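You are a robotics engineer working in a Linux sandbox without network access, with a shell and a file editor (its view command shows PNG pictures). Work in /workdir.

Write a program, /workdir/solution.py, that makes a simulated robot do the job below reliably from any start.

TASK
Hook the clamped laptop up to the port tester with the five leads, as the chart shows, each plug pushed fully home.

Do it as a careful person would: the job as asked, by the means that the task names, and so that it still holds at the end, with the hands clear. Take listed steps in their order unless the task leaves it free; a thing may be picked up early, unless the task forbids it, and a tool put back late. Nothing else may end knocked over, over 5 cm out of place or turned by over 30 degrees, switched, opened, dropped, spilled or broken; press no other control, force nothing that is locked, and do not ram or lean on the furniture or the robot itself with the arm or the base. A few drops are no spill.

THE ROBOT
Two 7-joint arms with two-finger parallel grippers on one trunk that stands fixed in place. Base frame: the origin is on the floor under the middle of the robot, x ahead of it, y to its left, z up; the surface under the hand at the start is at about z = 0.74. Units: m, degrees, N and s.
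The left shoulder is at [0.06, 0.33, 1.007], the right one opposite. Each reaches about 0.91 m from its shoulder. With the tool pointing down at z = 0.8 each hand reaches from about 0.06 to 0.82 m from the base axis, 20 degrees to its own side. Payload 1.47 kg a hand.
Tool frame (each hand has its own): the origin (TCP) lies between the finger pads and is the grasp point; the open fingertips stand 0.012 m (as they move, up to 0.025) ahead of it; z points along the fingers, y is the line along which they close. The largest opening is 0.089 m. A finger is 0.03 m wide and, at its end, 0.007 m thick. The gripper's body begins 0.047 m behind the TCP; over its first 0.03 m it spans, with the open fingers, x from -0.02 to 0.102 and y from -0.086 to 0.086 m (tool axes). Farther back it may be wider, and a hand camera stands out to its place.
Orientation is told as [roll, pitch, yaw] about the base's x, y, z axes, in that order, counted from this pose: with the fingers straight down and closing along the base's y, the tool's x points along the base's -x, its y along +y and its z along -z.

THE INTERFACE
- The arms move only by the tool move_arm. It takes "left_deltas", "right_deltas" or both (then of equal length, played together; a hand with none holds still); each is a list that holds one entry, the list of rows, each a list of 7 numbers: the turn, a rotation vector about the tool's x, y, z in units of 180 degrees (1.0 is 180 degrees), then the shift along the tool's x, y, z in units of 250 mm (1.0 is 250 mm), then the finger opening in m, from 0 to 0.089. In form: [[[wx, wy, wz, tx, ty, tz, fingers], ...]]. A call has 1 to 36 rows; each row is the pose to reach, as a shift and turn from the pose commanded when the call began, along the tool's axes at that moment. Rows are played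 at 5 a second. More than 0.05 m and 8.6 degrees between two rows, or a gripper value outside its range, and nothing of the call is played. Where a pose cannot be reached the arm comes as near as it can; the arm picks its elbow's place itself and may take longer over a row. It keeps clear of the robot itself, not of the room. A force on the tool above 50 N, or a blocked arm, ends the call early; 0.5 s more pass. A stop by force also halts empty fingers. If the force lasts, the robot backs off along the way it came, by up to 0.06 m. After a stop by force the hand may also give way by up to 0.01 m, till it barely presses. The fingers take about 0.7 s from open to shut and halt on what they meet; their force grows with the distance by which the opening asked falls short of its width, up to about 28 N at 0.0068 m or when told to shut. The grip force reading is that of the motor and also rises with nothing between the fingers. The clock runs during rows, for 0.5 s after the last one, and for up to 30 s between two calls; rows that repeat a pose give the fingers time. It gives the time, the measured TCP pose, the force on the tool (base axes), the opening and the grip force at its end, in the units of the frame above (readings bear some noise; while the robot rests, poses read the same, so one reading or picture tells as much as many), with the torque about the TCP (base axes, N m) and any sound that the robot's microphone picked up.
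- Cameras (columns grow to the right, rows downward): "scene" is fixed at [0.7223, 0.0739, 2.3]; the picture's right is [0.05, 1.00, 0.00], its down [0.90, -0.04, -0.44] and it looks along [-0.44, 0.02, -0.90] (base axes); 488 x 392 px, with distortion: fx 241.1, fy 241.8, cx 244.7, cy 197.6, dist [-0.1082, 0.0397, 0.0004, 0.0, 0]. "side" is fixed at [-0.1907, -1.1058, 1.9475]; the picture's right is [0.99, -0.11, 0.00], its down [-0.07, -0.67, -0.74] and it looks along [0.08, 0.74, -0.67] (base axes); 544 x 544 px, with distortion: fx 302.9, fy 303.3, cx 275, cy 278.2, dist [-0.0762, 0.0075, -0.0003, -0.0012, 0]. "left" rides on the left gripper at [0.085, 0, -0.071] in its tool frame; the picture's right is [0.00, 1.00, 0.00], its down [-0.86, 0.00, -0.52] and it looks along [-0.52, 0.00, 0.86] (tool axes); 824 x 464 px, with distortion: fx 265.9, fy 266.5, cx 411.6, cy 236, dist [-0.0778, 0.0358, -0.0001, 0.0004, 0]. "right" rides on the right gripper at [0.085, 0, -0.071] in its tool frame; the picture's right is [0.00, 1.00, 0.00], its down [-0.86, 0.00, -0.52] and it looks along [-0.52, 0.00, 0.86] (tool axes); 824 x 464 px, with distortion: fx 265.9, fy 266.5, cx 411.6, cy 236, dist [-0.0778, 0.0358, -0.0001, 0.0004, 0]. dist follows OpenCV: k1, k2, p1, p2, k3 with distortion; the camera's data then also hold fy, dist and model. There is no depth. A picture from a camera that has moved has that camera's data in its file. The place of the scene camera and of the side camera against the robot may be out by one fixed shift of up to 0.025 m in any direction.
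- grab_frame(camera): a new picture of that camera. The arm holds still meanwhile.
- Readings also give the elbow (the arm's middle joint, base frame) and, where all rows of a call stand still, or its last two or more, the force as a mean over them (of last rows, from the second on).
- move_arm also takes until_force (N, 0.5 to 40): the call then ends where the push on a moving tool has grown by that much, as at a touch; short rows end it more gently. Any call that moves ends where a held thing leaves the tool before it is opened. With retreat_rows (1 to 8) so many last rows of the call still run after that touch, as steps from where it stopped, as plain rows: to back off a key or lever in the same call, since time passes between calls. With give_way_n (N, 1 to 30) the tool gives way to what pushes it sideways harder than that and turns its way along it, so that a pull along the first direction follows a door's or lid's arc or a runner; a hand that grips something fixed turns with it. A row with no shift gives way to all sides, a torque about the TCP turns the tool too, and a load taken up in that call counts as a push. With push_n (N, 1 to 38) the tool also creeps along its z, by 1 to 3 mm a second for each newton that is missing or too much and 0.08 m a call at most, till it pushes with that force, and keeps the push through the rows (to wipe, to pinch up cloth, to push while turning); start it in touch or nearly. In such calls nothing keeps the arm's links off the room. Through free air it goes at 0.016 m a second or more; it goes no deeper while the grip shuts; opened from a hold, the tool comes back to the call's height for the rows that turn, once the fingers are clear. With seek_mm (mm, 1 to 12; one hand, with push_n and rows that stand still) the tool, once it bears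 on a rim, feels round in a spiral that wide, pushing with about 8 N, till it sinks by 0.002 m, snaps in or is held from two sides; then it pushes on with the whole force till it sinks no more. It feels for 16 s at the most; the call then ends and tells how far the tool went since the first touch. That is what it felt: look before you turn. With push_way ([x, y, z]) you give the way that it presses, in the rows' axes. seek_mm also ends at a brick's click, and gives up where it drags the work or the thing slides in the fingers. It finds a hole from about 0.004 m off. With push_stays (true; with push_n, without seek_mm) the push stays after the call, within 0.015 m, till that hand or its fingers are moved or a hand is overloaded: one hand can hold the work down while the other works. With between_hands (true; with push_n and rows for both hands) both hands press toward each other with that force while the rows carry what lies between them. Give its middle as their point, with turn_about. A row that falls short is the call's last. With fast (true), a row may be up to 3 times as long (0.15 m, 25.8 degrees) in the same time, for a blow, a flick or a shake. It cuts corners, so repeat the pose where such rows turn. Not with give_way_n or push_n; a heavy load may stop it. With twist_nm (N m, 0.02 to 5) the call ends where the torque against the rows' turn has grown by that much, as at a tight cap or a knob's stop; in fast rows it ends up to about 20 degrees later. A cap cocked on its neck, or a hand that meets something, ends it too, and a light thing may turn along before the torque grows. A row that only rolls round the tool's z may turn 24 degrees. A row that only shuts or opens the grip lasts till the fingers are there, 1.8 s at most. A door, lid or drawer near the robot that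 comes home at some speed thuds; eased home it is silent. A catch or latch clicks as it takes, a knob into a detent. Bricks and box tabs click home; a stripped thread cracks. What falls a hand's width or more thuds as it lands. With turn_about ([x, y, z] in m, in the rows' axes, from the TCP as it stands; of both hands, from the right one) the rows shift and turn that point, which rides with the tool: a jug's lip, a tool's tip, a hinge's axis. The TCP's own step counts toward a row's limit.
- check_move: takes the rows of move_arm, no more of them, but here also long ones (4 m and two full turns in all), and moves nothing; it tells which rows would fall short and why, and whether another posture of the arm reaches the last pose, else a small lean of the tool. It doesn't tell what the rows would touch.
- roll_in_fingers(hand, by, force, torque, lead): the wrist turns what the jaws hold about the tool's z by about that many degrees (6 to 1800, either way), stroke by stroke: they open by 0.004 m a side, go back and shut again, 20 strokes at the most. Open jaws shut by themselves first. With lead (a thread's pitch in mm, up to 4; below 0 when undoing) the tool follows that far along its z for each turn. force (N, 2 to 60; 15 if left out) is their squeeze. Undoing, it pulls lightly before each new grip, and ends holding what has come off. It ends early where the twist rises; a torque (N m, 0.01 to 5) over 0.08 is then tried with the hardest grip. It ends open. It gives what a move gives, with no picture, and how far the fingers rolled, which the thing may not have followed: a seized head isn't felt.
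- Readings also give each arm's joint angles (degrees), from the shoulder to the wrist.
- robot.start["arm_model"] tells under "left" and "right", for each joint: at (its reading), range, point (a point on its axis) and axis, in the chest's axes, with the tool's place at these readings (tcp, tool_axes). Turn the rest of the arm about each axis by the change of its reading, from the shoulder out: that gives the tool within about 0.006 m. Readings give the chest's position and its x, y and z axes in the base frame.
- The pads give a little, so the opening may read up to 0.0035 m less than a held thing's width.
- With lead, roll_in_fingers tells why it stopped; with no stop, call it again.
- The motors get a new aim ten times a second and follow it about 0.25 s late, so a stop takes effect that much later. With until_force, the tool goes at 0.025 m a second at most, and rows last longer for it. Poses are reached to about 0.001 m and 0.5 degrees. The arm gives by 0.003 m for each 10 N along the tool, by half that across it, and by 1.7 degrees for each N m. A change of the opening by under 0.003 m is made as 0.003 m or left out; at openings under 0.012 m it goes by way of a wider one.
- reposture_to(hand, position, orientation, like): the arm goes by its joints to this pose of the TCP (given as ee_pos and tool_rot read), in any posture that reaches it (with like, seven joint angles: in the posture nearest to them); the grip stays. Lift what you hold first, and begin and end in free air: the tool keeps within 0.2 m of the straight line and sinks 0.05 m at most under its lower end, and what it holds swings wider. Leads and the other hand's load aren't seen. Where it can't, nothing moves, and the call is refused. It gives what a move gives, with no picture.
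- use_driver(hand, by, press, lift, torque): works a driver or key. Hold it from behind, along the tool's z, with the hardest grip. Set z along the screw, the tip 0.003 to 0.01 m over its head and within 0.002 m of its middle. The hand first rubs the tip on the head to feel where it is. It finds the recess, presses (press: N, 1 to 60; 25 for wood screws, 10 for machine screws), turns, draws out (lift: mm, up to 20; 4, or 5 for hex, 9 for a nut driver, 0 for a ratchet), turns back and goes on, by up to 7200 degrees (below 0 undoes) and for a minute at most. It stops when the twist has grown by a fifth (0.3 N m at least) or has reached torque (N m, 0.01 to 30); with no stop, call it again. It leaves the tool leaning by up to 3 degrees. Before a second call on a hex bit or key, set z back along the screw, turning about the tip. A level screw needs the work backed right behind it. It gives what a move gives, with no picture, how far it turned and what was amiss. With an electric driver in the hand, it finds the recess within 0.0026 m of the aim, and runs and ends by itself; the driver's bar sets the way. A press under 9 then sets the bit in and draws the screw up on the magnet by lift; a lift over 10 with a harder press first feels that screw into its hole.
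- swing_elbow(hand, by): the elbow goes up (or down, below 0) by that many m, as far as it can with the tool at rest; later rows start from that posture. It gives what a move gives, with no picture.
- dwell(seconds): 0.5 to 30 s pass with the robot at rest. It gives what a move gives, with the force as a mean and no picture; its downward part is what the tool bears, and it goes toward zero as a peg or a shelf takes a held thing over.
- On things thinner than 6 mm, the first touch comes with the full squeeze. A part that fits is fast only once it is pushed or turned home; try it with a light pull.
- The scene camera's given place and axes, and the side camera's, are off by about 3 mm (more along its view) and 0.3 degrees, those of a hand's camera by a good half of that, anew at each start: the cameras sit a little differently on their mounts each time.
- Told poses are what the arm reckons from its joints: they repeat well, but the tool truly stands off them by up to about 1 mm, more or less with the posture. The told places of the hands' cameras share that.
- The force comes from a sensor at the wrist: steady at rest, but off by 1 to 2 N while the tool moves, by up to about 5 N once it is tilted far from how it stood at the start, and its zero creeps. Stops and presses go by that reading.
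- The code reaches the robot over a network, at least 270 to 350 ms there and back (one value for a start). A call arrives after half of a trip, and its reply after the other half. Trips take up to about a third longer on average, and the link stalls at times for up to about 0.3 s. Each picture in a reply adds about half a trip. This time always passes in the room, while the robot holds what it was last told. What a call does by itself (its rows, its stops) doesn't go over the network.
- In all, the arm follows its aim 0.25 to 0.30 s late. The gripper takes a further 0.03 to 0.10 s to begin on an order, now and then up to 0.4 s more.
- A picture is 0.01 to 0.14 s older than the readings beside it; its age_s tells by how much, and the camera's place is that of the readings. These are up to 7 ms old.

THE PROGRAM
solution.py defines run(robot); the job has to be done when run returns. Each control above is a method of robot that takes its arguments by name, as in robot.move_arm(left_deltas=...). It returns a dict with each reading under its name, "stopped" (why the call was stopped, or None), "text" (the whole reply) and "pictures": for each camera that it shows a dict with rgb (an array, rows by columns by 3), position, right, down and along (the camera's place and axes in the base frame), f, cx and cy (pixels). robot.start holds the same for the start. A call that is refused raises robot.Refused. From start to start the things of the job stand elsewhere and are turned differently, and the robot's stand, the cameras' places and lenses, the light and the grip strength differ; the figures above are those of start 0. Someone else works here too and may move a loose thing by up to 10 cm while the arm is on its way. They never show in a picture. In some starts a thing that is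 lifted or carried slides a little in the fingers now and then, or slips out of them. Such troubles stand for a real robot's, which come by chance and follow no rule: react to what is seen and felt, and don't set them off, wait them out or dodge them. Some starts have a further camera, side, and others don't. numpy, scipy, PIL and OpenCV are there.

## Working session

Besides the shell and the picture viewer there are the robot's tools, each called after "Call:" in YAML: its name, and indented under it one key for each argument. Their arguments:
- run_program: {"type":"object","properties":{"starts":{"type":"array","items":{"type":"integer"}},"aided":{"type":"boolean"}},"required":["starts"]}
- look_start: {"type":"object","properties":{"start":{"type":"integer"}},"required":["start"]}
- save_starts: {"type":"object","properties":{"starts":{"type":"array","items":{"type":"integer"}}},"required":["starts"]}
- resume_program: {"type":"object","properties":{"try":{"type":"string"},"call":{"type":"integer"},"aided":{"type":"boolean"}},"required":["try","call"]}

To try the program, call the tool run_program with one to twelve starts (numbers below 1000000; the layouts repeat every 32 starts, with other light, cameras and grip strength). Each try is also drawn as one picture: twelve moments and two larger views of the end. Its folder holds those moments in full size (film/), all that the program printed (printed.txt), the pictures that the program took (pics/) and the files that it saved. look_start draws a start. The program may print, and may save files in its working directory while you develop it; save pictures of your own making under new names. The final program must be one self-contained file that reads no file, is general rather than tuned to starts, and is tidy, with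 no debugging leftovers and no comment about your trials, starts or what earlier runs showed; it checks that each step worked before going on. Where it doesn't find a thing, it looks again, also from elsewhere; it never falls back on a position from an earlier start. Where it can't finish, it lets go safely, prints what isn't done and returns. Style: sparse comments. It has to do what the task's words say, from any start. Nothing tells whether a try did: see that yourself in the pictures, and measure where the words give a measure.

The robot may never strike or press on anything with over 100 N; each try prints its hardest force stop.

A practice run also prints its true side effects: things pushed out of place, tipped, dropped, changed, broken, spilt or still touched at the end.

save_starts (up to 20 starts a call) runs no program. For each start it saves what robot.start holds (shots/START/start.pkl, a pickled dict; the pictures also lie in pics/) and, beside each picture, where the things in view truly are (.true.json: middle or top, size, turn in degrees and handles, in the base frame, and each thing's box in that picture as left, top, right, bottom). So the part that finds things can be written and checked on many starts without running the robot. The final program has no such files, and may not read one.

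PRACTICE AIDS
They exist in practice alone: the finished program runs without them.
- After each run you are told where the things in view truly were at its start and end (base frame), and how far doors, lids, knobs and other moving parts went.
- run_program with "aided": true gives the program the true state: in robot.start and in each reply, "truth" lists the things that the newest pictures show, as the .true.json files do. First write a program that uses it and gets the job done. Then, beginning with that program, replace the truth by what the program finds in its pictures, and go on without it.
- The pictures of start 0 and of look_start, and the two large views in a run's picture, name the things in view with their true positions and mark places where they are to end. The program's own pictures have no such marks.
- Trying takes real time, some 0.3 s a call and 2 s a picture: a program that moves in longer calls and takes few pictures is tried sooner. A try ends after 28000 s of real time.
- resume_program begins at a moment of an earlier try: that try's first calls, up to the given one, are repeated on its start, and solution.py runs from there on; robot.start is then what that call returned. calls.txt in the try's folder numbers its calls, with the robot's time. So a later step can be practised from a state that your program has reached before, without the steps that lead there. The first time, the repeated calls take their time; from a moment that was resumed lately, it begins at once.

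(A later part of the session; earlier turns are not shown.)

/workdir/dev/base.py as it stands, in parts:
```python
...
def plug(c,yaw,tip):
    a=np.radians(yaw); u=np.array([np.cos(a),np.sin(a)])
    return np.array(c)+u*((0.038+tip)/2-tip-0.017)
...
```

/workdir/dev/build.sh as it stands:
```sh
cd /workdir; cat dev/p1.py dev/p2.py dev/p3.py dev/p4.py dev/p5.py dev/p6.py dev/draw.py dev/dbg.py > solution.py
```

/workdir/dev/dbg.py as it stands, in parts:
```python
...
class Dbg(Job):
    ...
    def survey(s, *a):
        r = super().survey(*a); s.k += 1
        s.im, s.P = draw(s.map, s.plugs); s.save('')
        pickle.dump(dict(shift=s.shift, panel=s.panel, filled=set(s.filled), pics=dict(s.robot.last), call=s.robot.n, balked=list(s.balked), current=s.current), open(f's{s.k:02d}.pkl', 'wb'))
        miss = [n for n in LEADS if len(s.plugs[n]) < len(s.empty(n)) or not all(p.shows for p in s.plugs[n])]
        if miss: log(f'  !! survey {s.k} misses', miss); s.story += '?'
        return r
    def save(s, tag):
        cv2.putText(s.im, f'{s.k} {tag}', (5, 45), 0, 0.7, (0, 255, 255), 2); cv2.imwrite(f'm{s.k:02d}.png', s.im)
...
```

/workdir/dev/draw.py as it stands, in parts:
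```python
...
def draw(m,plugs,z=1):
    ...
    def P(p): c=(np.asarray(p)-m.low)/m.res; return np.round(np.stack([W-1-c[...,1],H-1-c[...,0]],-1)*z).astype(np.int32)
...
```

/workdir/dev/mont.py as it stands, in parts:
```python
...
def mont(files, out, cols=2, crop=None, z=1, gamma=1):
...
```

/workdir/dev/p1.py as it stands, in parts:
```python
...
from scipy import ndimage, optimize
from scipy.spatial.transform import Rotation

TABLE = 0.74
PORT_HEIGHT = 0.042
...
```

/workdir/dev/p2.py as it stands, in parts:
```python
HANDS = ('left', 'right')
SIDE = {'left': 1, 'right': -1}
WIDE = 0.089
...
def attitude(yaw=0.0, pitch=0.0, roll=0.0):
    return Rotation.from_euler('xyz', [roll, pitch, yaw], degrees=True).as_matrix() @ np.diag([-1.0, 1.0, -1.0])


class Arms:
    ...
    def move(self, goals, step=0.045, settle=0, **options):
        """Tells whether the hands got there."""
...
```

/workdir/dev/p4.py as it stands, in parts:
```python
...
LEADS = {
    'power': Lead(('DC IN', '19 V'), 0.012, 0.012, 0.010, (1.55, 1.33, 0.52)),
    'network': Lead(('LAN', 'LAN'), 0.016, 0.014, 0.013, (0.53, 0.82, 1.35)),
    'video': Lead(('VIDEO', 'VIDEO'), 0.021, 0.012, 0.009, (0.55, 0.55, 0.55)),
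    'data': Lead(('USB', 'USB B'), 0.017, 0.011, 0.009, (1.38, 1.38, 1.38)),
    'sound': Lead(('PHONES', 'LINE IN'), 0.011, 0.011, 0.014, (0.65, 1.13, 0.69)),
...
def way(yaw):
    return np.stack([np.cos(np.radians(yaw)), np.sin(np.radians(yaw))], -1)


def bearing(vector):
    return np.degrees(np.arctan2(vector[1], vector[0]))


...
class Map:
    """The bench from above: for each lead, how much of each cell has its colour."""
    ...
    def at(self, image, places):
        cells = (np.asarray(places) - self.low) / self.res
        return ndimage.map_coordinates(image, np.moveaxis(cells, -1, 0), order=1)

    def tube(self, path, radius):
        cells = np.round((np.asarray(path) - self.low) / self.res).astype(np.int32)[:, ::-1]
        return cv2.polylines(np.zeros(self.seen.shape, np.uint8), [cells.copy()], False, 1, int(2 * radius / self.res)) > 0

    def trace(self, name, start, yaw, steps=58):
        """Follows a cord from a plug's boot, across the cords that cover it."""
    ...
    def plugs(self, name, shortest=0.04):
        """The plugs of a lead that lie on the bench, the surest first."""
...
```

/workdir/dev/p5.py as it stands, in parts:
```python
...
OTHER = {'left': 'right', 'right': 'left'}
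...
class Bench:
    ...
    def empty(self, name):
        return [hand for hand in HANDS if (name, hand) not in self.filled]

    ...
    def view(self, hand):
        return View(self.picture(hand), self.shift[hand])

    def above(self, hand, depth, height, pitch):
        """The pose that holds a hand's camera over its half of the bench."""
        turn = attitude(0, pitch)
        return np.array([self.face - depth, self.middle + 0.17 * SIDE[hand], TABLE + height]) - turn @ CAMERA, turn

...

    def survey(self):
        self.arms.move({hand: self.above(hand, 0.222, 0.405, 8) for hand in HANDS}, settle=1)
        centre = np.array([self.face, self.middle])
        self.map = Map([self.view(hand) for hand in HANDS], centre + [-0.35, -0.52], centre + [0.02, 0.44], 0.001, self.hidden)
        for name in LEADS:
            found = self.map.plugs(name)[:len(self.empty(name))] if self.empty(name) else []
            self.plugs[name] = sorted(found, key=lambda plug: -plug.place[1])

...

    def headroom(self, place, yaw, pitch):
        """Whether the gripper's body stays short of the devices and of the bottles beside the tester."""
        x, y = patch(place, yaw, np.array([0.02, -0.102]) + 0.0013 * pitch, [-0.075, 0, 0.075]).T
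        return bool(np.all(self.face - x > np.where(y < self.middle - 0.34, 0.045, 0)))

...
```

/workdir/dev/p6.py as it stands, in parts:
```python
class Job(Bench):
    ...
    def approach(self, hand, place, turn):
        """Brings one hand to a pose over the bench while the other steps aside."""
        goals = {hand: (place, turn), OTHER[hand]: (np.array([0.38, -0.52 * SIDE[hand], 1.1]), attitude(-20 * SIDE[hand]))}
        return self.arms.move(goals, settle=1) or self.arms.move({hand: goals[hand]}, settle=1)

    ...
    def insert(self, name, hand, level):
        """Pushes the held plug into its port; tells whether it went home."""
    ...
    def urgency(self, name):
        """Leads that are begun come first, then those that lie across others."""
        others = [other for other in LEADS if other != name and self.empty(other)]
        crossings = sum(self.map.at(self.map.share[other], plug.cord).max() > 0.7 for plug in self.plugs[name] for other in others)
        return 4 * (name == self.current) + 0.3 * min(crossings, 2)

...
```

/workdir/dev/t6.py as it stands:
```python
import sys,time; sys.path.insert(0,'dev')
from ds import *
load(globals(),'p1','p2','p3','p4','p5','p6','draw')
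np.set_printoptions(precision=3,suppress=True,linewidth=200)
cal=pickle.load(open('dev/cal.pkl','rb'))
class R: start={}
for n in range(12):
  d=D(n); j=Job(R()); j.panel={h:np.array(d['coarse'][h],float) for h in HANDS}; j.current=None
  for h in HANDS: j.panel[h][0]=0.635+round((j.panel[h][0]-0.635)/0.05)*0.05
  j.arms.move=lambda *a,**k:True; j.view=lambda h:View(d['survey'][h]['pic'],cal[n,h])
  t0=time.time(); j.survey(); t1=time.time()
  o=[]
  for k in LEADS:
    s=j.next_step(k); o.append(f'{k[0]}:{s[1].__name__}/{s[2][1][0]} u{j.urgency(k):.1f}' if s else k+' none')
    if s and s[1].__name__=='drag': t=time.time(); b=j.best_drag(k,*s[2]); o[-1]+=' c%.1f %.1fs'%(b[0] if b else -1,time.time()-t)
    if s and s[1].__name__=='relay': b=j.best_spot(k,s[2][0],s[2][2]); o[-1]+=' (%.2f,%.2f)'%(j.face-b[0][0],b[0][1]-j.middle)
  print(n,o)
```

```bash
cd /workdir && python - <<'E'
s=open('dev/p5.py').read()
old=s[s.index("    def survey(self):"):s.index("    def headroom(")]
new='''    def stub(self, name, hand):
        """Where the cord of a plug that sits in its port shows on the map."""
        eye = self.map.eyes[HANDS.index(hand)]
        return eye[:2] + (self.port(name, hand) - [0.042, 0] - eye[:2]) * (eye[2] - TABLE - 0.003) / (eye[2] - TABLE - PORT_HEIGHT)

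    def survey(self):
        self.arms.opening = dict.fromkeys(HANDS, WIDE)
        self.arms.move({hand: self.above(hand, 0.222, 0.405, 8) for hand in HANDS}, settle=1)
        centre = np.array([self.face, self.middle])
        self.map = Map([self.view(hand) for hand in HANDS], centre + [-0.35, -0.52], centre + [0.02, 0.44], 0.001, self.hidden)
        self.hung = {(name, hand): self.map.trace(name, self.stub(name, hand), 0) for name, hand in self.filled}
        for name in LEADS:
            found = self.map.plugs(name)[:len(self.empty(name))] if self.empty(name) else []
            self.plugs[name] = sorted(found, key=lambda plug: -plug.place[1])

    def room(self, name, plug):
        """Each cell's distance from all that the fingers must miss when they go for this plug or its cord."""
        depth = self.face - self.map.grid[..., 0]
        own = self.map.tube(plug.cord, 0.009) | self.map.tube(plug.place + np.outer([-0.02, 0.022], way(plug.yaw)), LEADS[name].width / 2 + 0.009)
        taken = self.map.clutter | ~self.map.seen | (depth < 0.006)
        for other, lead in LEADS.items():
            # Shadows and metal pass for black and white, so those leads count only where they were traced.
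            lying = (self.map.share[other] > 0.4) & (np.std(lead.tint) > 0)
            for each in self.plugs[other]:
                if each is not plug:
                    lying |= self.map.tube(each.cord, 0.002)
                    taken |= self.map.tube(each.place + np.outer([-0.017, 0.014], way(each.yaw)), lead.width / 2)
            for port, cord in self.hung.items():
                if port[0] == other:
                    lying |= self.map.tube(cord, 0.002)
                    taken |= (depth < 0.105) & (np.abs(self.map.grid[..., 1] - self.port(*port)[1]) < 0.03 + 0.2 * depth)
            taken |= lying & ~(own & (other == name))
        return cv2.distanceTransform(1 - taken.astype(np.uint8), cv2.DIST_L2, 3) * self.map.res

'''
s=s.replace(old,new)
open('dev/p5.py','w').write(s)
s=open('dev/p6.py').read()
s=s.replace("""        crossings = sum(self.map.at(self.map.share[other], plug.cord).max() > 0.7 for plug in self.plugs[name] for other in others)
""","""        crossings = sum(distance.cdist(plug.cord, each.cord).min() < 0.005 for plug in self.plugs[name] for other in others for each in self.plugs[other])
""")
open('dev/p6.py','w').write(s)
s=open('dev/p1.py').read()
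s=s.replace("from scipy.spatial.transform","from scipy.spatial import distance\nfrom scipy.spatial.transform")
open('dev/p1.py','w').write(s)
s=open('dev/dbg.py').read()
s=s.replace("s.im, s.P = draw(s.map, s.plugs); s.save('')","s.im, s.P = draw(s.map, s.plugs)\n        for c in s.hung.values():\n            for q in s.P(c)[::2]: cv2.circle(s.im, tuple(map(int, q)), 1, (255, 255, 0), -1)\n        s.save('')")
open('dev/dbg.py','w').write(s)
E
python dev/t6.py && sh dev/build.sh
```

```text
0 ['p:drag/r u0.3 c0.1 0.4s', 'n:relay/r u0.0 (0.23,-0.08)', 'v:drag/l u0.3 c0.8 0.3s', 'd:relay/l u0.0 (0.23,0.07)', 's:plug_in/r u0.0']
1 ['p:plug_in/l u0.6', 'n:drag/r u0.0 c0.1 0.2s', 'v:plug_in/r u0.0', 'd:drag/r u0.6 c1.1 0.3s', 's:plug_in/r u0.0']
2 ['p:plug_in/l u0.0', 'n:drag/r u0.0 c0.1 0.2s', 'v:plug_in/r u0.6', 'd:relay/l u0.0 (0.26,0.08)', 's:plug_in/r u0.6']
3 ['p:plug_in/l u0.6', 'n:drag/r u0.0 c0.1 0.2s', 'v:plug_in/l u0.6', 'd:relay/l u0.0 (0.25,-0.01)', 's:plug_in/r u0.0']
4 ['p:drag/l u0.6 c0.6 0.2s', 'n:relay/r u0.6 (0.23,-0.04)', 'v:plug_in/l u0.6', 'd:drag/r u0.3 c0.1 0.4s', 's:plug_in/r u0.6']
5 ['p:plug_in/l u0.0', 'n:relay/r u0.0 (0.23,0.00)', 'v:plug_in/r u0.6', 'd:drag/r u0.0 c0.3 0.3s', 's:plug_in/r u0.6']
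6 ['p:drag/r u0.0 c8.9 0.2s', 'n:relay/r u0.0 (0.23,-0.06)', 'v:plug_in/l u0.0', 'd:drag/l u0.0 c0.7 0.1s', 's:plug_in/r u0.0']
7 ['p:drag/l u0.3 c0.1 0.3s', 'n:drag/r u0.0 c0.1 0.2s', 'v:plug_in/r u0.6', 'd:drag/r u0.3 c0.3 0.3s', 's:plug_in/r u0.6']
8 ['p:plug_in/l u0.0', 'n:drag/r u0.0 c0.2 0.1s', 'v:plug_in/l u0.0', 'd:relay/l u0.0 (0.23,0.09)', 's:plug_in/r u0.0']
9 ['p:drag/r u0.6 c1.3 0.3s', 'n:drag/r u0.0 c0.1 0.2s', 'v:drag/l u0.6 c0.3 0.3s', 'd:relay/l u0.0 (0.23,0.08)', 's:plug_in/l u0.6']
10 ['p:drag/l u0.0 c0.6 0.3s', 'n:drag/r u0.0 c0.2 0.1s', 'v:drag/r u0.0 c0.1 0.3s', 'd:relay/l u0.0 (0.23,0.00)', 's:plug_in/r u0.0']
11 ['p:plug_in/l u0.0', 'n:drag/l u0.0 c2.1 0.0s', 'v:plug_in/r u0.0', 'd:drag/l u0.0 c0.2 0.3s', 's:plug_in/r u0.0']
```

Call:
run_program:
  starts: [8,3]

```text
start 8: the program ran to its end; ended at 600 s after 329 calls; force stops 0; side effects: sound lead a on the floor; sound lead b on the floor; picture: runs/015_start8/film.png
truly, at the start (base frame, m): power lead middle [0.382, 0.103, 0.743]; power plug middle [0.516, 0.073, 0.746], turned -115.0 degrees; power plug middle [0.491, 0.02, 0.746], turned -115.0 degrees; network lead middle [0.45, -0.422, 0.743]; network plug middle [0.572, -0.355, 0.747], turned -73.0 degrees; network plug middle [0.589, -0.411, 0.747], turned -73.0 degrees; video lead middle [0.412, -0.081, 0.743]; video plug middle [0.545, -0.046, 0.746], turned -87.0 degrees; video plug middle [0.547, -0.104, 0.746], turned -87.0 degrees; data lead middle [0.36, 0.223, 0.743]; data plug middle [0.493, 0.189, 0.745], turned -116.0 degrees; data plug middle [0.467, 0.137, 0.745], turned -116.0 degrees; sound lead middle [0.393, -0.293, 0.743]; sound plug middle [0.517, -0.229, 0.745], turned -75.0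 degrees; sound plug middle [0.533, -0.285, 0.745], turned -75.0 degrees; swab tube middle [0.625, -0.487, 0.784], turned -90.0 degrees
truly, at the end (base frame, m): power lead middle [0.523, -0.027, 0.762]; power plug middle [0.621, 0.143, 0.782], turned -90.0 degrees; power plug middle [0.621, -0.184, 0.782], turned -91.0 degrees; network lead middle [0.313, -0.423, 0.742]; network plug middle [0.399, -0.313, 0.747], turned -60.0 degrees; network plug middle [0.469, -0.422, 0.747], turned -75.0 degrees; video lead middle [0.519, -0.081, 0.761]; video plug middle [0.62, 0.077, 0.782], turned -90.0 degrees; video plug middle [0.621, -0.25, 0.782], turned -90.0 degrees; data lead middle [0.531, -0.136, 0.765]; data plug middle [0.62, 0.043, 0.782], turned -90.0 degrees; data plug middle [0.621, -0.316, 0.782], turned -90.0 degrees; sound lead middle [0.321, -0.171, 0.004]; sound plug middle [0.157, -0.231, 0.005], turned 100.0 degrees; sound plug middle [0.235, -0.1, 0.036], turned 112.0 degrees; swab tube middle [0.625, -0.487, 0.784], turned -90.0 degrees
7 filled t=598  Ip? Ip Is? ds? ds ds ds! ds! ds! dn dn dn! dn! dn! dv Iv dv Iv ds ds! ds! ds!? ds! rd Id Id dn! dn dn! dn! dn! rs? dn!? dn!? dn!? dn!? dn!? dn!? dn!? dn!

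start 3: the program ran to its end; ended at 502 s after 299 calls; force stops 0; side effects: none; picture: runs/015_start3/film.png
truly, at the start (base frame, m): power lead middle [0.474, 0.041, 0.743]; power plug middle [0.594, 0.106, 0.746], turned -79.0 degrees; power plug middle [0.613, 0.051, 0.746], turned -74.0 degrees; network lead middle [0.491, -0.351, 0.743]; network plug middle [0.621, -0.304, 0.747], turned -82.0 degrees; network plug middle [0.629, -0.362, 0.747], turned -82.0 degrees; video lead middle [0.45, 0.034, 0.745]; video plug middle [0.572, -0.038, 0.746], turned -131.0 degrees; video plug middle [0.523, -0.079, 0.746], turned -129.0 degrees; data lead middle [0.508, 0.296, 0.743]; data plug middle [0.632, 0.239, 0.745], turned -127.0 degrees; data plug middle [0.598, 0.193, 0.745], turned -127.0 degrees; sound lead middle [0.473, -0.153, 0.743]; sound plug middle [0.613, -0.148, 0.745], turned -100.0 degrees; sound plug middle [0.603, -0.205, 0.745], turned -100.0 degrees
truly, at the end (base frame, m): power lead middle [0.57, 0.03, 0.76]; power plug middle [0.671, 0.193, 0.782], turned -90.0 degrees; power plug middle [0.671, -0.134, 0.782], turned -90.0 degrees; network lead middle [0.57, -0.004, 0.761]; network plug middle [0.672, 0.16, 0.782], turned -90.0 degrees; network plug middle [0.673, -0.167, 0.782], turned -90.0 degrees; video lead middle [0.363, 0.104, 0.742]; video plug middle [0.475, 0.043, 0.746], turned -132.0 degrees; video plug middle [0.453, -0.011, 0.746], turned -133.0 degrees; data lead middle [0.508, 0.296, 0.743]; data plug middle [0.632, 0.239, 0.745], turned -127.0 degrees; data plug middle [0.598, 0.193, 0.745], turned -127.0 degrees; sound lead middle [0.58, -0.119, 0.763]; sound plug middle [0.673,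 0.061, 0.782], turned -90.0 degrees; sound plug middle [0.673, -0.299, 0.782], turned -90.0 degrees; swab tube middle [0.675, -0.437, 0.784], turned -90.0 degrees
6 filled t=502  Ip Ip dn rn In In dv Iv! dv! dv! dd! dd! dd! ds ds Is ds Is dv! dv! dd! dd! dd! dd! dv! dv! dv! dv! dd! dd! dd! dd! dv! dv! dv! dv! dd! dd! dd! dd!
```

```bash
cd /workdir && cat > dev/ms.py <<'E'
import sys,glob; sys.path.insert(0,'dev'); import mont
r=sys.argv[1]; ks=[int(k) for k in sys.argv[2:]]
fs=[f'runs/{r}/m{k:02d}.png' for k in ks]
mont.mont(fs,'v/a.png',3 if len(fs)>4 else 2,z=0.7 if len(fs)>4 else 1)
E
cut -c1-150 runs/015_start8/log.txt | head -75; python dev/ms.py 015_start8 0 1 2 3 4 5 6 7 9 10 11 14 15 16 17
```

```text
0 t=12 call 9 plug_in power left d 0.122 y 0.169 yaw -26
   push 26 [-1.079 -0.397 -0.3  ] snap
  !! survey 1 misses ['data']
1 t=38 call 23 plug_in power right d 0.144 y 0.113 yaw -48
   push 26 [0.232 1.225 0.   ] snap
2 t=67 call 37 plug_in sound right d 0.106 y -0.193 yaw 16
   push 26 [-1.163  1.325 -0.   ] snap
  !! survey 3 misses ['network']
3 t=95 call 51 drag sound left d 0.119 y -0.136 yaw 29
   drag (np.float64(0.3), 'right', array([ 0.481, -0.252]), np.float64(29.253853491940355), array([ 0.451, -0.255]))
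  !! survey 4 misses ['network']
4 t=114 call 62 drag sound left d 0.145 y -0.134 yaw 40
   drag (np.float64(0.83), 'right', array([ 0.451, -0.263]), np.float64(-137.50985545238223), array([ 0.408, -0.276]))
5 t=137 call 73 drag sound left d 0.188 y -0.139 yaw 61
   drag (np.float64(1.1199999999999999), 'right', array([ 0.428, -0.27 ]), np.float64(-116.52638106704677), array([ 0.385, -0.281]))
6 t=158 call 84 drag sound left d 0.232 y -0.142 yaw 71
   drag None
  !! failed 0.0888 0.0888
7 t=162 call 87 drag sound left d 0.232 y -0.142 yaw 71
   drag None
  !! failed 0.0888 0.0888
8 t=165 call 90 drag sound left d 0.232 y -0.142 yaw 71
   drag None
  !! failed 0.0888 0.0888
9 t=169 call 93 drag network left d 0.065 y -0.263 yaw 15
   drag (np.float64(1.45), 'right', array([ 0.463, -0.389]), np.float64(15.075852706864072), array([ 0.359, -0.373]))
10 t=189 call 104 drag network right d 0.051 y -0.319 yaw 15
   drag (np.float64(0.86), 'right', array([ 0.465, -0.446]), np.float64(-155.8973920525109), array([ 0.345, -0.452]))
11 t=214 call 115 drag network left d 0.164 y -0.257 yaw 21
   drag (np.float64(1.152052369117737), 'right', array([ 0.352, -0.388]), np.float64(12.253250421575032), array([ 0.309, -0.4  ]))
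  !! reach 116 right hand out of reach, approached as far as the arm can: row 2 (row 2: joint 1, 7 at its end (1 is at the shoulder); short by 0.023 m
  !! reach 117 right hand out of reach, approached as far as the arm can: row 1 (row 1: joint 1, 7 at its end (1 is at the shoulder); short by 0.037 m
  !! failed 0.0888 0.0175
12 t=221 call 120 drag network left d 0.165 y -0.257 yaw 22
   drag (np.float64(1.2100000000000002), 'right', array([ 0.421, -0.37 ]), np.float64(14.962652875201886), array([ 0.377, -0.376]))
  !! reach 121 right hand out of reach, approached as far as the arm can: row 2 (row 2: joint 1, 7 at its end (1 is at the shoulder); short by 0.018 m
  !! reach 122 right hand out of reach, approached as far as the arm can: row 1 (row 1: joint 1, 7 at its end (1 is at the shoulder); short by 0.04 m 
  !! failed 0.0888 0.0175
13 t=228 call 125 drag network left d 0.165 y -0.257 yaw 22
   drag (np.float64(1.12), 'right', array([ 0.363, -0.384]), np.float64(10.267936966140569), array([ 0.306, -0.401]))
  !! reach 126 right hand out of reach, approached as far as the arm can: row 2 (row 2: joint 1, 7 at its end (1 is at the shoulder); short by 0.015 m
  !! reach 127 right hand out of reach, approached as far as the arm can: row 1 (row 1: joint 1, 7 at its end (1 is at the shoulder); short by 0.034 m
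  !! failed 0.0888 0.0179
14 t=234 call 130 drag video right d 0.089 y -0.012 yaw -1
   drag (np.float64(0.18), 'right', array([ 0.446, -0.112]), np.float64(8.336431663814382), array([ 0.356, -0.115]))
15 t=255 call 141 plug_in video left d 0.093 y 0.050 yaw 5
   push 26 [ 0.225 -0.398 -0.2  ] snap
16 t=281 call 155 drag video right d 0.118 y -0.054 yaw -52
   drag (np.float64(0.39), 'right', array([ 0.433, -0.043]), np.float64(-51.78935016735523), array([0.329, 0.043]))
17 t=303 call 166 plug_in video right d 0.232 y 0.029 yaw -70
   push 26 [ 0.734  1.025 -0.1  ] snap
18 t=332 call 180 drag sound left d 0.021 y -0.264 yaw 4
   drag (np.float64(3.7059654808044433), 'right', array([ 0.448, -0.394]), np.float64(-151.57875628337365), array([ 0.343, -0.393]))
  !! heard pop call 186
19 t=358 call 191 drag sound left d 0.126 y -0.263 yaw 11
   drag (np.float64(9.099999542236327), 'right', array([ 0.412, -0.38 ]), np.float64(11.103089769297485), array([ 0.302, -0.301]))
   lower rest 0.0034
  !! failed 0.0888 0.0175
20 t=372 call 199 drag sound left d 0.126 y -0.263 yaw 11
   drag (np.float64(9.099999542236327), 'right', array([ 0.412, -0.38 ]), np.float64(9.010357742487392), array([ 0.302, -0.301]))
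   lower rest 0.0034
  !! failed 0.0888 0.0175
21 t=388 call 207 drag sound left d 0.126 y -0.263 yaw 11
   drag (np.float64(9.099999542236327), 'right', array([ 0.411, -0.38 ]), np.float64(11.04962888962543), array([ 0.302, -0.301]))
   lower rest 0.0036
  !! failed 0.0888 0.0185
  !! survey 22 misses ['data']
22 t=404 call 215 drag sound left d 0.126 y -0.263 yaw 11
   drag (np.float64(9.099999542236327), 'right', array([ 0.411, -0.38 ]), np.float64(11.132122856129643), array([ 0.302, -0.301]))
   lower rest 0.0035
  !! failed 0.0888 0.0175
23 t=418 call 223 relay data left right d 0.167 y 0.234 yaw -26
24 t=444 call 237 plug_in data left d 0.136 y 0.286 yaw 26
   push 26 [ 5.177 -0.798  0.2  ] snap
25 t=471 call 251 plug_in data right d 0.227 y -0.005 yaw -79
```

View /workdir/v/a.png

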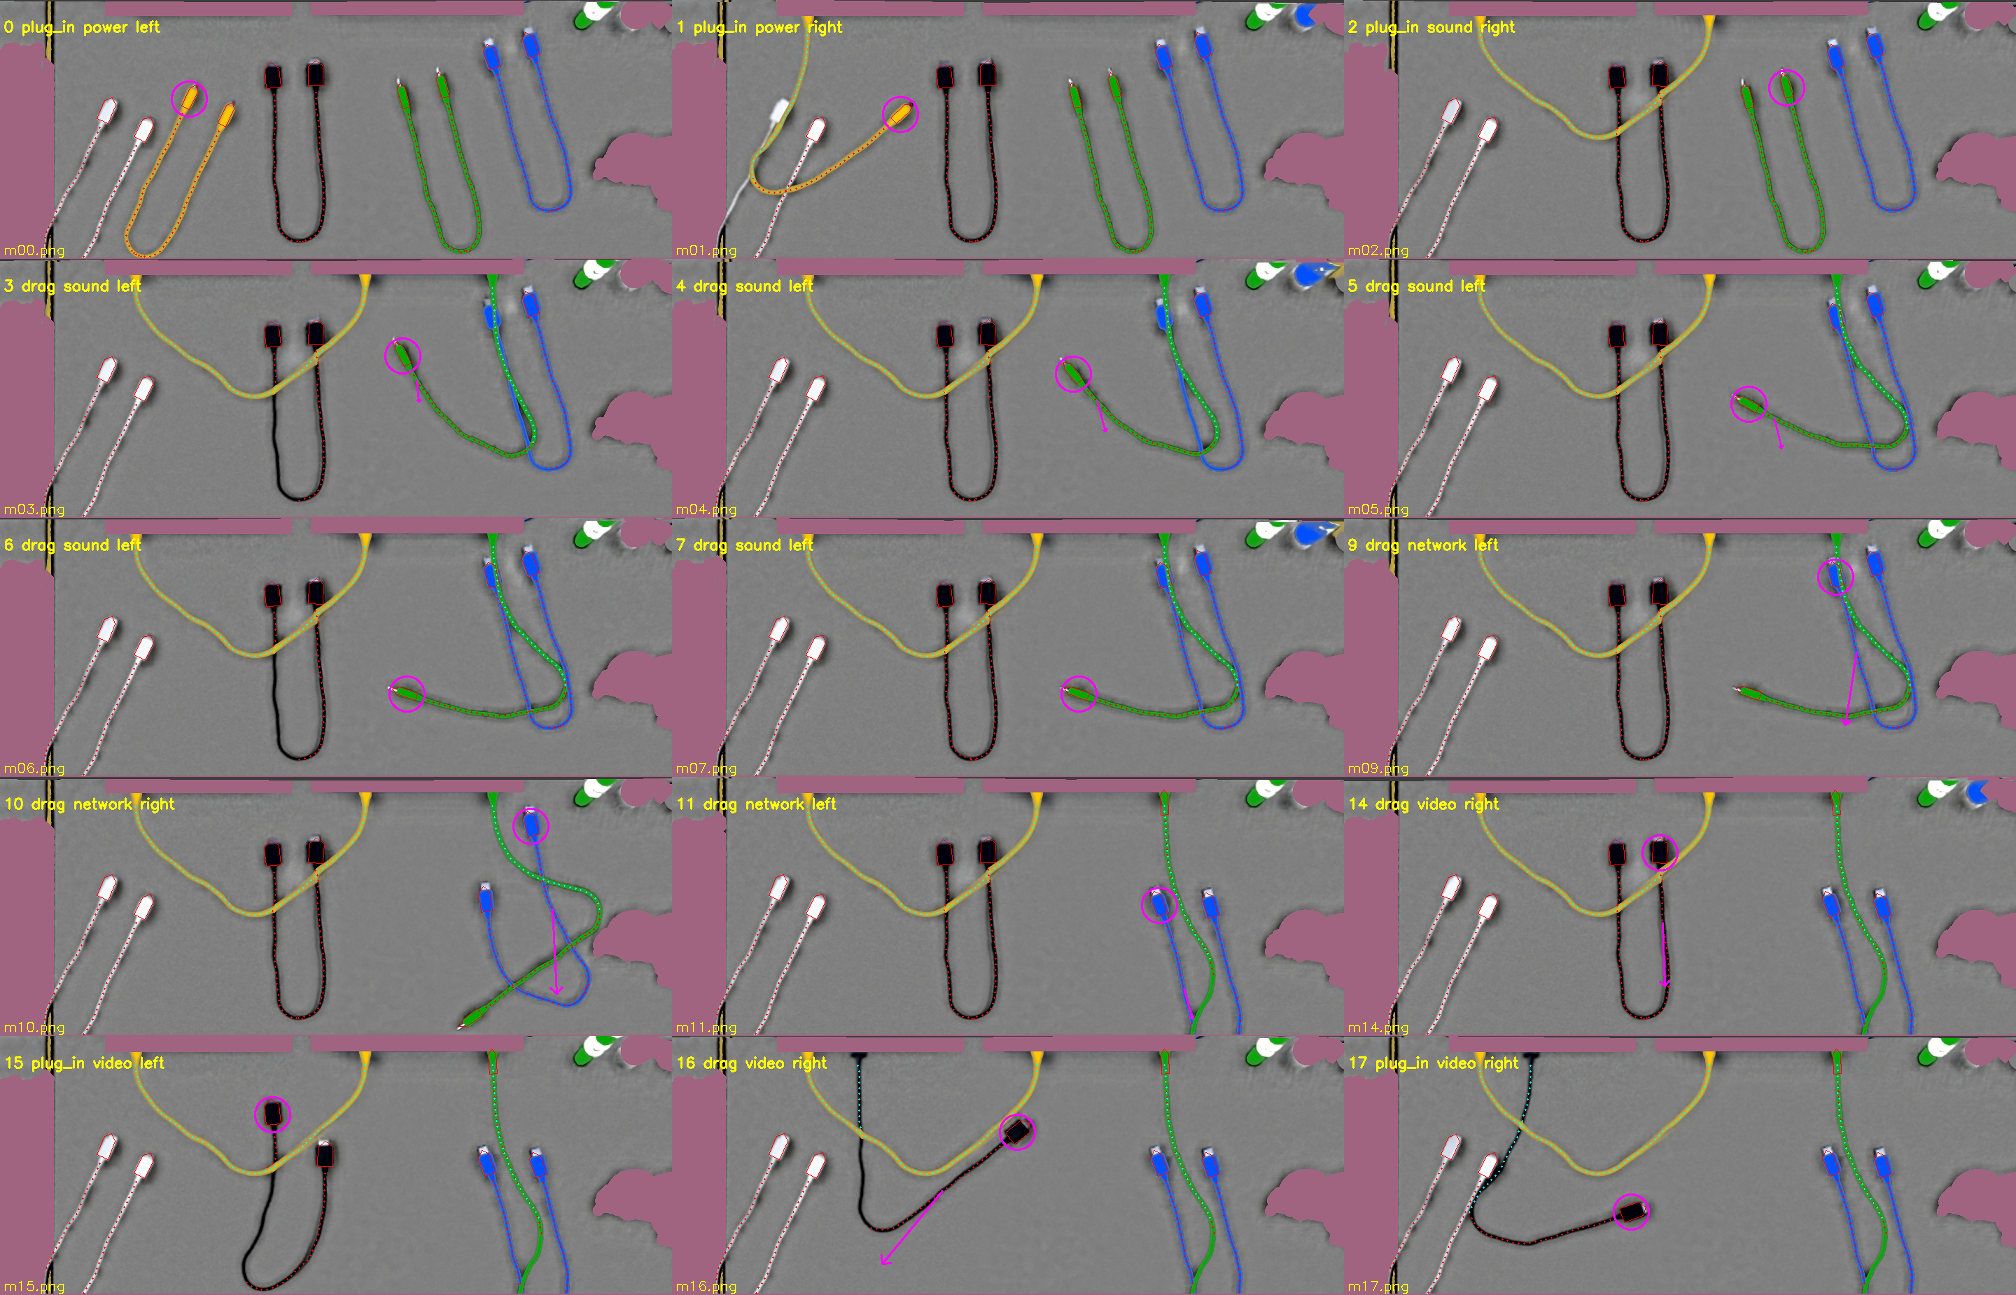

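```bash
cd /workdir && cut -c1-170 runs/015_start3/log.txt | sed 's/np.float64//g' | head -50; python dev/ms.py 015_start3 0 1 2 3 4 5 6 7 8 13 14 15 16 17 18; head -5 runs/015_start3/calls.txt
```

```text
0 t=11 call 9 plug_in power left d 0.092 y 0.149 yaw 12
   push 26 [-1.275 -0.264  0.2  ] snap
1 t=40 call 23 plug_in power right d 0.071 y 0.092 yaw 24
   push 26 [-0.621 -0.359  0.2  ] snap
2 t=66 call 37 drag network right d 0.059 y -0.316 yaw 11
   drag ((0.06), 'right', array([ 0.586, -0.368]), (9.204538477462796), array([ 0.557, -0.373]))
3 t=85 call 48 relay network right left d 0.067 y -0.259 yaw 10
4 t=110 call 62 plug_in network right d 0.087 y -0.315 yaw -31
   push 26 [ 0.612 -0.459  0.   ] snap
5 t=137 call 76 plug_in network left d 0.228 y -0.018 yaw 65
   push 26 [ 0.2   -0.464  0.2  ] snap
6 t=165 call 90 drag video left d 0.118 y 0.011 yaw -41
   drag ((0.24), 'left', array([0.438, 0.079]), (-31.736517320644392), array([0.347, 0.158]))
7 t=186 call 101 plug_in video left d 0.210 y 0.088 yaw -41
  !! reach 102 left hand out of reach, approached as far as the arm can: row 6 (row 6: joint 3, 7 at its end (1 is at the shoulder); short by 0.029 m and 6.0 degrees
  !! reach 103 left hand out of reach, approached as far as the arm can: row 1 (row 1: joint 3, 7 at its end (1 is at the shoulder); short by 0.019 m and 5.0 degrees
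  !! failed 0.0284 0.0888
8 t=195 call 106 drag video left d 0.210 y 0.087 yaw -41
   drag ((0.06), 'left', array([0.444, 0.069]), (-41.22968008997358), array([0.422, 0.089]))
  !! reach 107 left hand out of reach, approached as far as the arm can: row 5 (row 5: joint 3, 7 at its end (1 is at the shoulder); short by 0.013 m and 3.0 degrees
  !! reach 108 left hand out of reach, approached as far as the arm can: row 1 (row 1: joint 3, 7 at its end (1 is at the shoulder); short by 0.031 m and 6.0 degrees
  !! failed 0.0175 0.0888
9 t=203 call 111 drag video left d 0.210 y 0.087 yaw -41
   drag ((0.06), 'left', array([0.444, 0.069]), (-41.12744114212443), array([0.422, 0.089]))
  !! reach 112 left hand out of reach, approached as far as the arm can: row 5 (row 5: joint 3, 7 at its end (1 is at the shoulder); short by 0.013 m and 3.0 degrees
  !! reach 113 left hand out of reach, approached as far as the arm can: row 1 (row 1: joint 3, 7 at its end (1 is at the shoulder); short by 0.032 m and 6.0 degrees
  !! failed 0.0184 0.0888
10 t=211 call 116 drag data left d 0.050 y 0.284 yaw -34
   drag ((1.1876355457305907), 'left', array([0.592, 0.269]), (-33.670350115054966), array([0.519, 0.283]))
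  !! reach 117 left hand out of reach, approached as far as the arm can: row 3 (row 3: joint 3, 7 at its end (1 is at the shoulder); short by 0.007 m and 1.0 degrees
  !! reach 118 left hand out of reach, approached as far as the arm can: row 1 (row 1: joint 3, 7 at its end (1 is at the shoulder); short by 0.04 m and 6.0 degrees)
  !! failed 0.0184 0.0888
11 t=218 call 121 drag data left d 0.049 y 0.284 yaw -33
   drag ((1.111877689361572), 'left', array([0.583, 0.276]), (-32.76417250842369), array([0.509, 0.29 ]))
  !! reach 122 left hand out of reach, approached as far as the arm can: row 3 (row 3: joint 3, 7 at its end (1 is at the shoulder); short by 0.007 m and 1.0 degrees
  !! reach 123 left hand out of reach, approached as far as the arm can: row 1 (row 1: joint 3, 7 at its end (1 is at the shoulder); short by 0.04 m and 6.0 degrees)
  !! failed 0.0184 0.0888
12 t=225 call 126 drag data left d 0.050 y 0.284 yaw -33
   drag ((1.0914456939697266), 'left', array([0.582, 0.275]), (-32.912262475485406), array([0.509, 0.289]))
  !! reach 127 left hand out of reach, approached as far as the arm can: row 3 (row 3: joint 3, 7 at its end (1 is at the shoulder); short by 0.007 m and 1.0 degrees
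  !! reach 128 left hand out of reach, approached as far as the arm can: row 1 (row 1: joint 3, 7 at its end (1 is at the shoulder); short by 0.04 m and 5.0 degrees)
  !! failed 0.0175 0.0888
13 t=231 call 131 drag sound left d 0.083 y -0.101 yaw -11
   drag ((0.12), 'right', array([ 0.539, -0.135]), (-11.491436203499335), array([ 0.479, -0.124]))
14 t=251 call 142 drag sound right d 0.087 y -0.159 yaw -10
   drag ((0.09), 'right', array([ 0.547, -0.197]), (-5.712127921043363), array([ 0.502, -0.191]))
15 t=270 call 153 plug_in sound right d 0.131 y -0.151 yaw -5
   push 26 [-0.556 -0.46  -0.1  ] snap
16 t=297 call 167 drag sound left d 0.123 y -0.086 yaw 48
   drag ((0.42), 'right', array([ 0.511, -0.188]), (45.469566679106805), array([ 0.481, -0.194]))
1 3.5 s move_arm
2 3.9 s grab_frame
3 4.5 s grab_frame
4 7.3 s move_arm
5 7.6 s grab_frame
```

View /workdir/v/a.png

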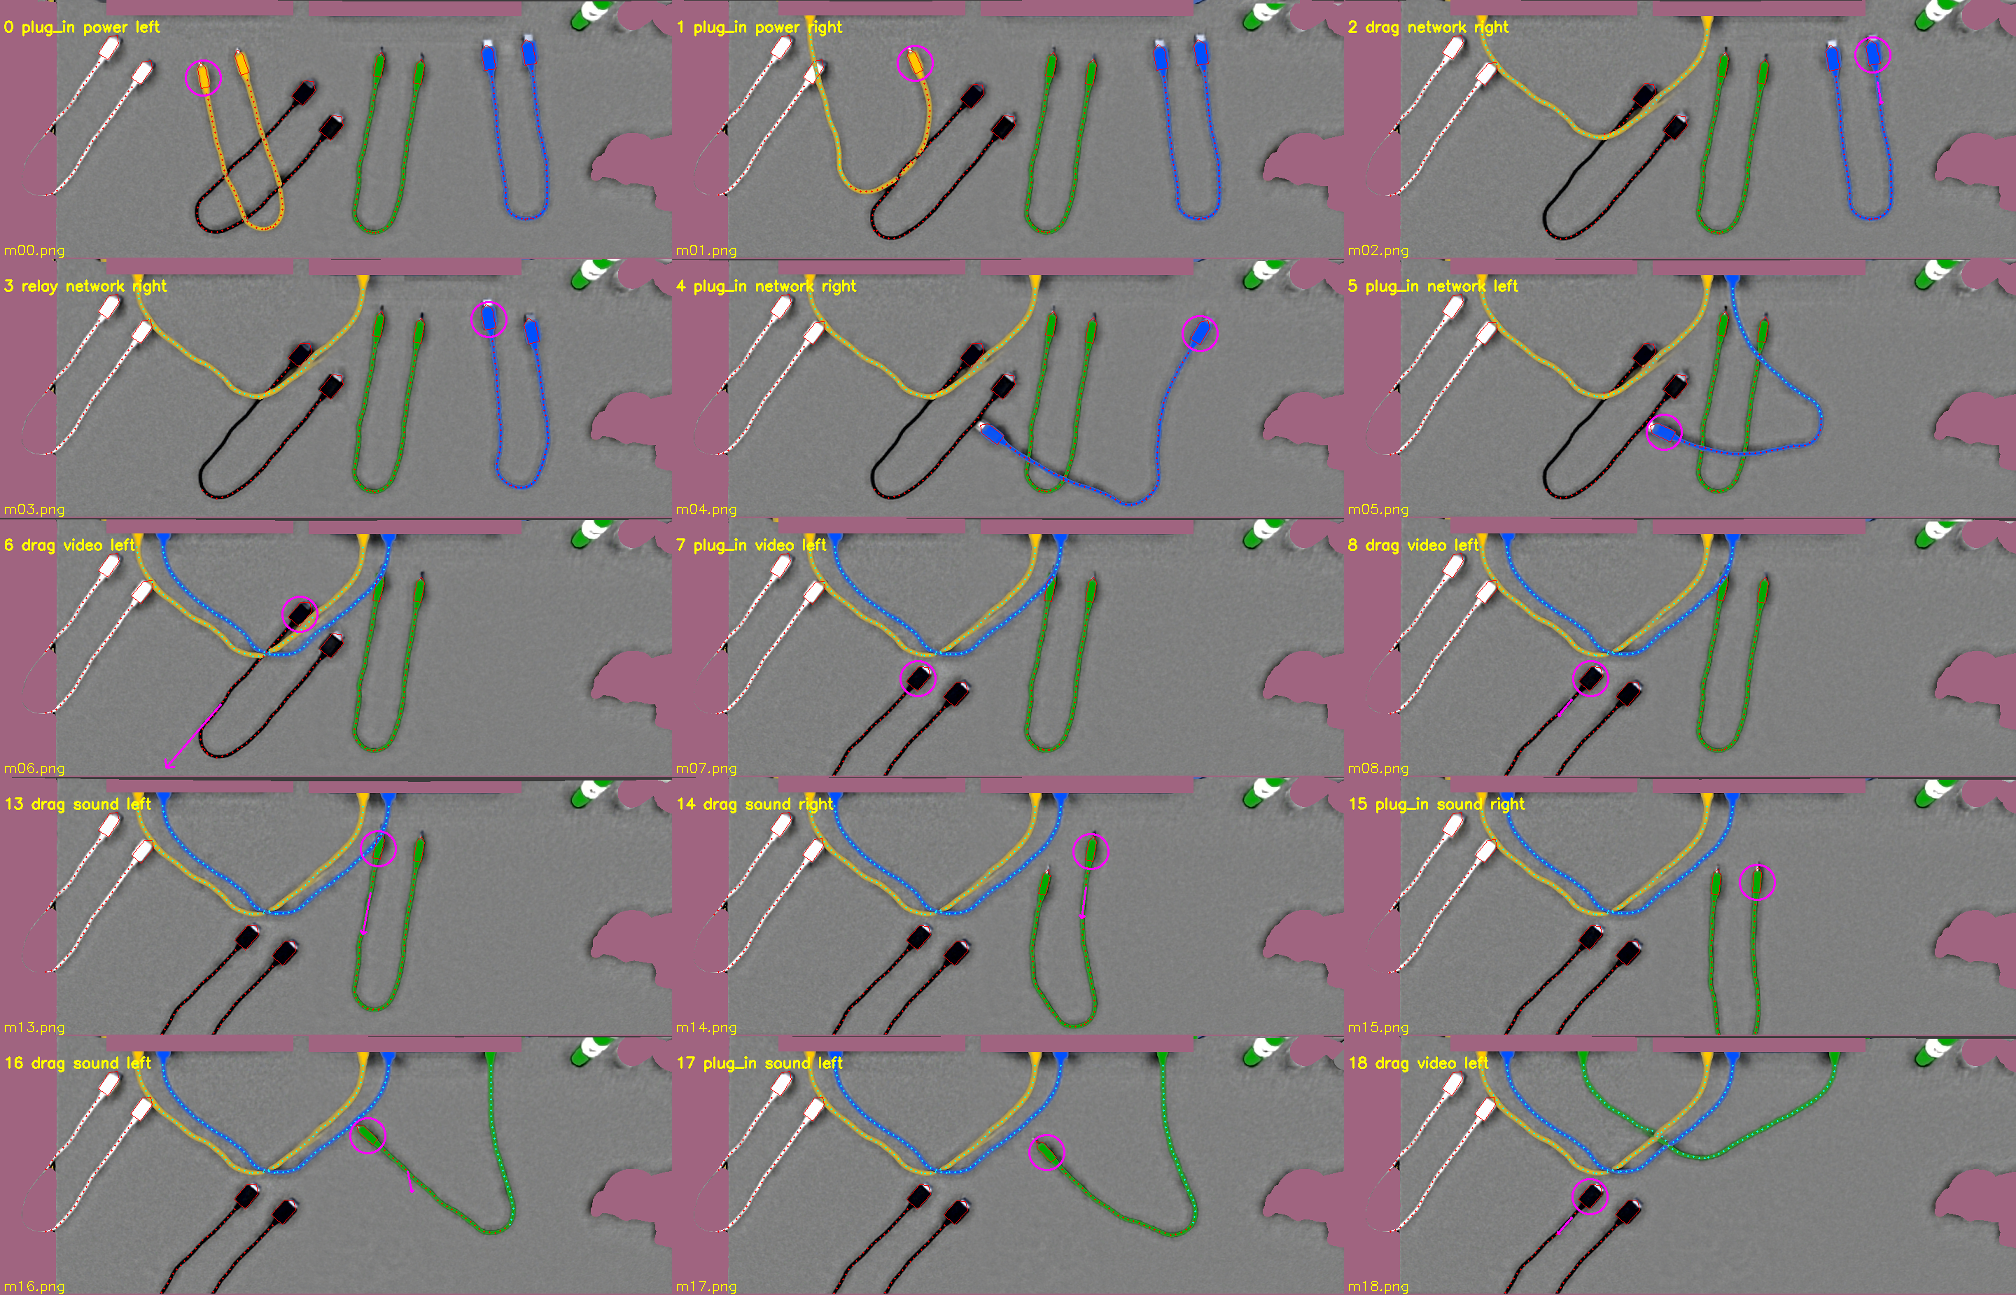

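```bash
cd /workdir && cat > dev/x4.py <<'E'

def run(robot):
    j=Job(robot); a=j.arms
    j.panel={'left':np.array([0.685,0.11,0.782,0]),'right':np.array([0.685,-0.2,0.782,0])}
    def J(h): return np.round(a.reading[h+'_joint angles']).astype(int).tolist(), np.round(a.reading[h+'_elbow'],2).tolist()
    def home():
        a.move({h:j.above(h,0.222,0.405,8) for h in HANDS}); print('survey',J('left'),J('right'))
    def go(h,x,y,yaw,p=-15):
        ok=j.approach(h,np.array([x,y*SIDE[h],0.87]),attitude(yaw*SIDE[h],p)); print(h,x,y,yaw,'az %.0f'%bearing([x-.06,y-.33]),ok,J(h),'| other',J(OTHER[h]))
    home()
    go('left',0.6,0.1,10); home()
    go('right',0.6,0.35,-10); home()
    go('left',0.44,0.08,-35,0); go('left',0.35,0.16,-35,0); home()
    go('left',0.5,0.05,-41); home()
    go('right',0.46,0.39,-15,0); go('right',0.36,0.37,-15,0); home()
    go('right',0.46,0.44,155,0); home()
    go('right',0.36,0.38,-12,0); home()
    for like in ([-30,25,60,110,-20,80,-130],[30,0,0,115,0,80,-150],[-60,30,90,110,-30,80,-120]):
        for h in HANDS:
            s=SIDE[h]; L=[like[0]*1,like[1],like[2],like[3],like[4],like[5],like[6]]
            p,R=j.above(h,0.222,0.405,8)
            try:
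                a.reading=robot.reposture_to(hand=h,position=[float(v) for v in p],orientation=[0,8,0],like=L); print('repost',h,L,J(h),a.reading['clock'])
            except robot.Refused as e: print('refused',h,e)
        go('left',0.59,0.27,-34,0); home(); go('right',0.36,0.38,-20,0); home()
E
cat dev/p1.py dev/p2.py dev/p3.py dev/p4.py dev/p5.py dev/p6.py dev/x4.py > solution.py
```

```text
(no output)
```

Call:
run_program:
  starts: [3]

```text
start 3: the program ran to its end; ended at 114 s after 36 calls; force stops 0; side effects: none; picture: runs/016_start3/film.png
truly, at the start (base frame, m): power lead middle [0.474, 0.041, 0.743]; power plug middle [0.594, 0.106, 0.746], turned -79.0 degrees; power plug middle [0.613, 0.051, 0.746], turned -74.0 degrees; network lead middle [0.491, -0.351, 0.743]; network plug middle [0.621, -0.304, 0.747], turned -82.0 degrees; network plug middle [0.629, -0.362, 0.747], turned -82.0 degrees; video lead middle [0.45, 0.034, 0.745]; video plug middle [0.572, -0.038, 0.746], turned -131.0 degrees; video plug middle [0.523, -0.079, 0.746], turned -129.0 degrees; data lead middle [0.508, 0.296, 0.743]; data plug middle [0.632, 0.239, 0.745], turned -127.0 degrees; data plug middle [0.598, 0.193, 0.745], turned -127.0 degrees; sound lead middle [0.473, -0.153, 0.743]; sound plug middle [0.613, -0.148, 0.745], turned -100.0 degrees; sound plug middle [0.603, -0.205, 0.745], turned -100.0 degrees
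truly, at the end (base frame, m): power lead middle [0.474, 0.041, 0.743]; power plug middle [0.594, 0.106, 0.746], turned -79.0 degrees; power plug middle [0.613, 0.051, 0.746], turned -74.0 degrees; network lead middle [0.491, -0.351, 0.743]; network plug middle [0.621, -0.304, 0.747], turned -82.0 degrees; network plug middle [0.629, -0.362, 0.747], turned -82.0 degrees; video lead middle [0.45, 0.034, 0.745]; video plug middle [0.572, -0.038, 0.746], turned -131.0 degrees; video plug middle [0.523, -0.079, 0.746], turned -129.0 degrees; data lead middle [0.508, 0.296, 0.743]; data plug middle [0.632, 0.239, 0.745], turned -127.0 degrees; data plug middle [0.598, 0.193, 0.745], turned -127.0 degrees; sound lead middle [0.473, -0.153, 0.743]; sound plug middle [0.613, -0.148, 0.745], turned -100.0 degrees; sound plug middle [0.603, -0.205, 0.745], turned -100.0 degrees; swab tube middle [0.675, -0.437, 0.784], turned -90.0 degrees
, -61, -66, 153, -56, 74, -157], [-0.02, -0.57, 1.17]) | other ([-134, 42, 129, 113, -32, 96, -160], [-0.03, 0.48, 1.25])
survey ([-115, -23, 124, 80, 20, 94, -170], [0.16, 0.22, 1.27]) ([130, -33, -95, 87, -28, 96, -145], [0.2, -0.42, 1.25])
repost left [-30, 25, 60, 110, -20, 80, -130] ([-26, 26, 64, 80, -19, 94, -143], [0.22, 0.35, 1.26]) 60.0
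repost right [-30, 25, 60, 110, -20, 80, -130] ([-43, 20, 68, 88, -15, 92, -155], [0.18, -0.37, 1.28]) 64.4
left 0.59 0.27 -34 az -6 True ([-54, 48, 76, 106, -50, 69, -175], [0.23, 0.48, 1.2]) | other ([17, -27, -36, 115, -16, 87, -175], [-0.02, -0.39, 1.29])
survey ([-31, 33, 76, 81, -27, 96, -138], [0.23, 0.37, 1.25]) ([32, 10, -22, 88, 5, 90, -170], [0.15, -0.29, 1.29])
right 0.36 0.38 -20 az 9 True ([50, -44, -59, 155, -43, 61, -176], [-0.03, -0.5, 1.24]) | other ([-121, 53, 128, 111, -41, 104, -151], [-0.02, 0.54, 1.21])
survey ([-29, 33, 74, 79, -26, 97, -138], [0.23, 0.37, 1.25]) ([133, -25, -103, 88, -20, 93, -150], [0.19, -0.39, 1.27])
repost left [30, 0, 0, 115, 0, 80, -150] ([1, 16, 26, 81, -4, 91, -154], [0.19, 0.3, 1.27]) 80.1
repost right [30, 0, 0, 115, 0, 80, -150] ([8, 9, 5, 88, 1, 90, -167], [0.16, -0.31, 1.29]) 83.7
left 0.59 0.27 -34 az -6 True ([-54, 47, 76, 107, -50, 68, -175], [0.23, 0.48, 1.2]) | other ([17, -27, -36, 115, -16, 88, -175], [-0.02, -0.39, 1.29])
survey ([-31, 33, 76, 80, -26, 96, -138], [0.23, 0.37, 1.25]) ([32, 10, -22, 88, 5, 90, -170], [0.15, -0.29, 1.29])
right 0.36 0.38 -20 az 9 True ([50, -45, -59, 155, -43, 61, -175], [-0.03, -0.5, 1.23]) | other ([-121, 54, 128, 112, -41, 104, -150], [-0.02, 0.54, 1.21])
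survey ([-30, 32, 74, 80, -26, 96, -138], [0.23, 0.37, 1.25]) ([132, -25, -102, 88, -21, 93, -150], [0.19, -0.4, 1.27])
repost left [-60, 30, 90, 110, -30, 80, -120] ([-30, 32, 74, 80, -26, 96, -139], [0.23, 0.37, 1.25]) 97.7
repost right [-60, 30, 90, 110, -30, 80, -120] ([-50, 35, 87, 87, -30, 97, -144], [0.21, -0.42, 1.25]) 102.4
left 0.59 0.27 -34 az -6 True ([-55, 46, 75, 107, -49, 68, -176], [0.23, 0.48, 1.2]) | other ([-120, 55, 128, 112, -42, 105, -149], [-0.02, -0.54, 1.2])
survey ([-30, 33, 75, 80, -27, 97, -138], [0.23, 0.37, 1.25]) ([-50, 33, 86, 87, -29, 96, -144], [0.2, -0.42, 1.25])
right 0.36 0.38 -20 az 9 True ([-118, 62, 114, 152, -57, 75, -165], [-0.02, -0.57, 1.16]) | other ([-121, 53, 128, 112, -40, 104, -151], [-0.02, 0.54, 1.21])
survey ([-29, 32, 73, 80, -25, 96, -139], [0.23, 0.37, 1.25]) ([-51, 32, 85, 88, -27, 96, -145], [0.2, -0.42, 1.25])
```

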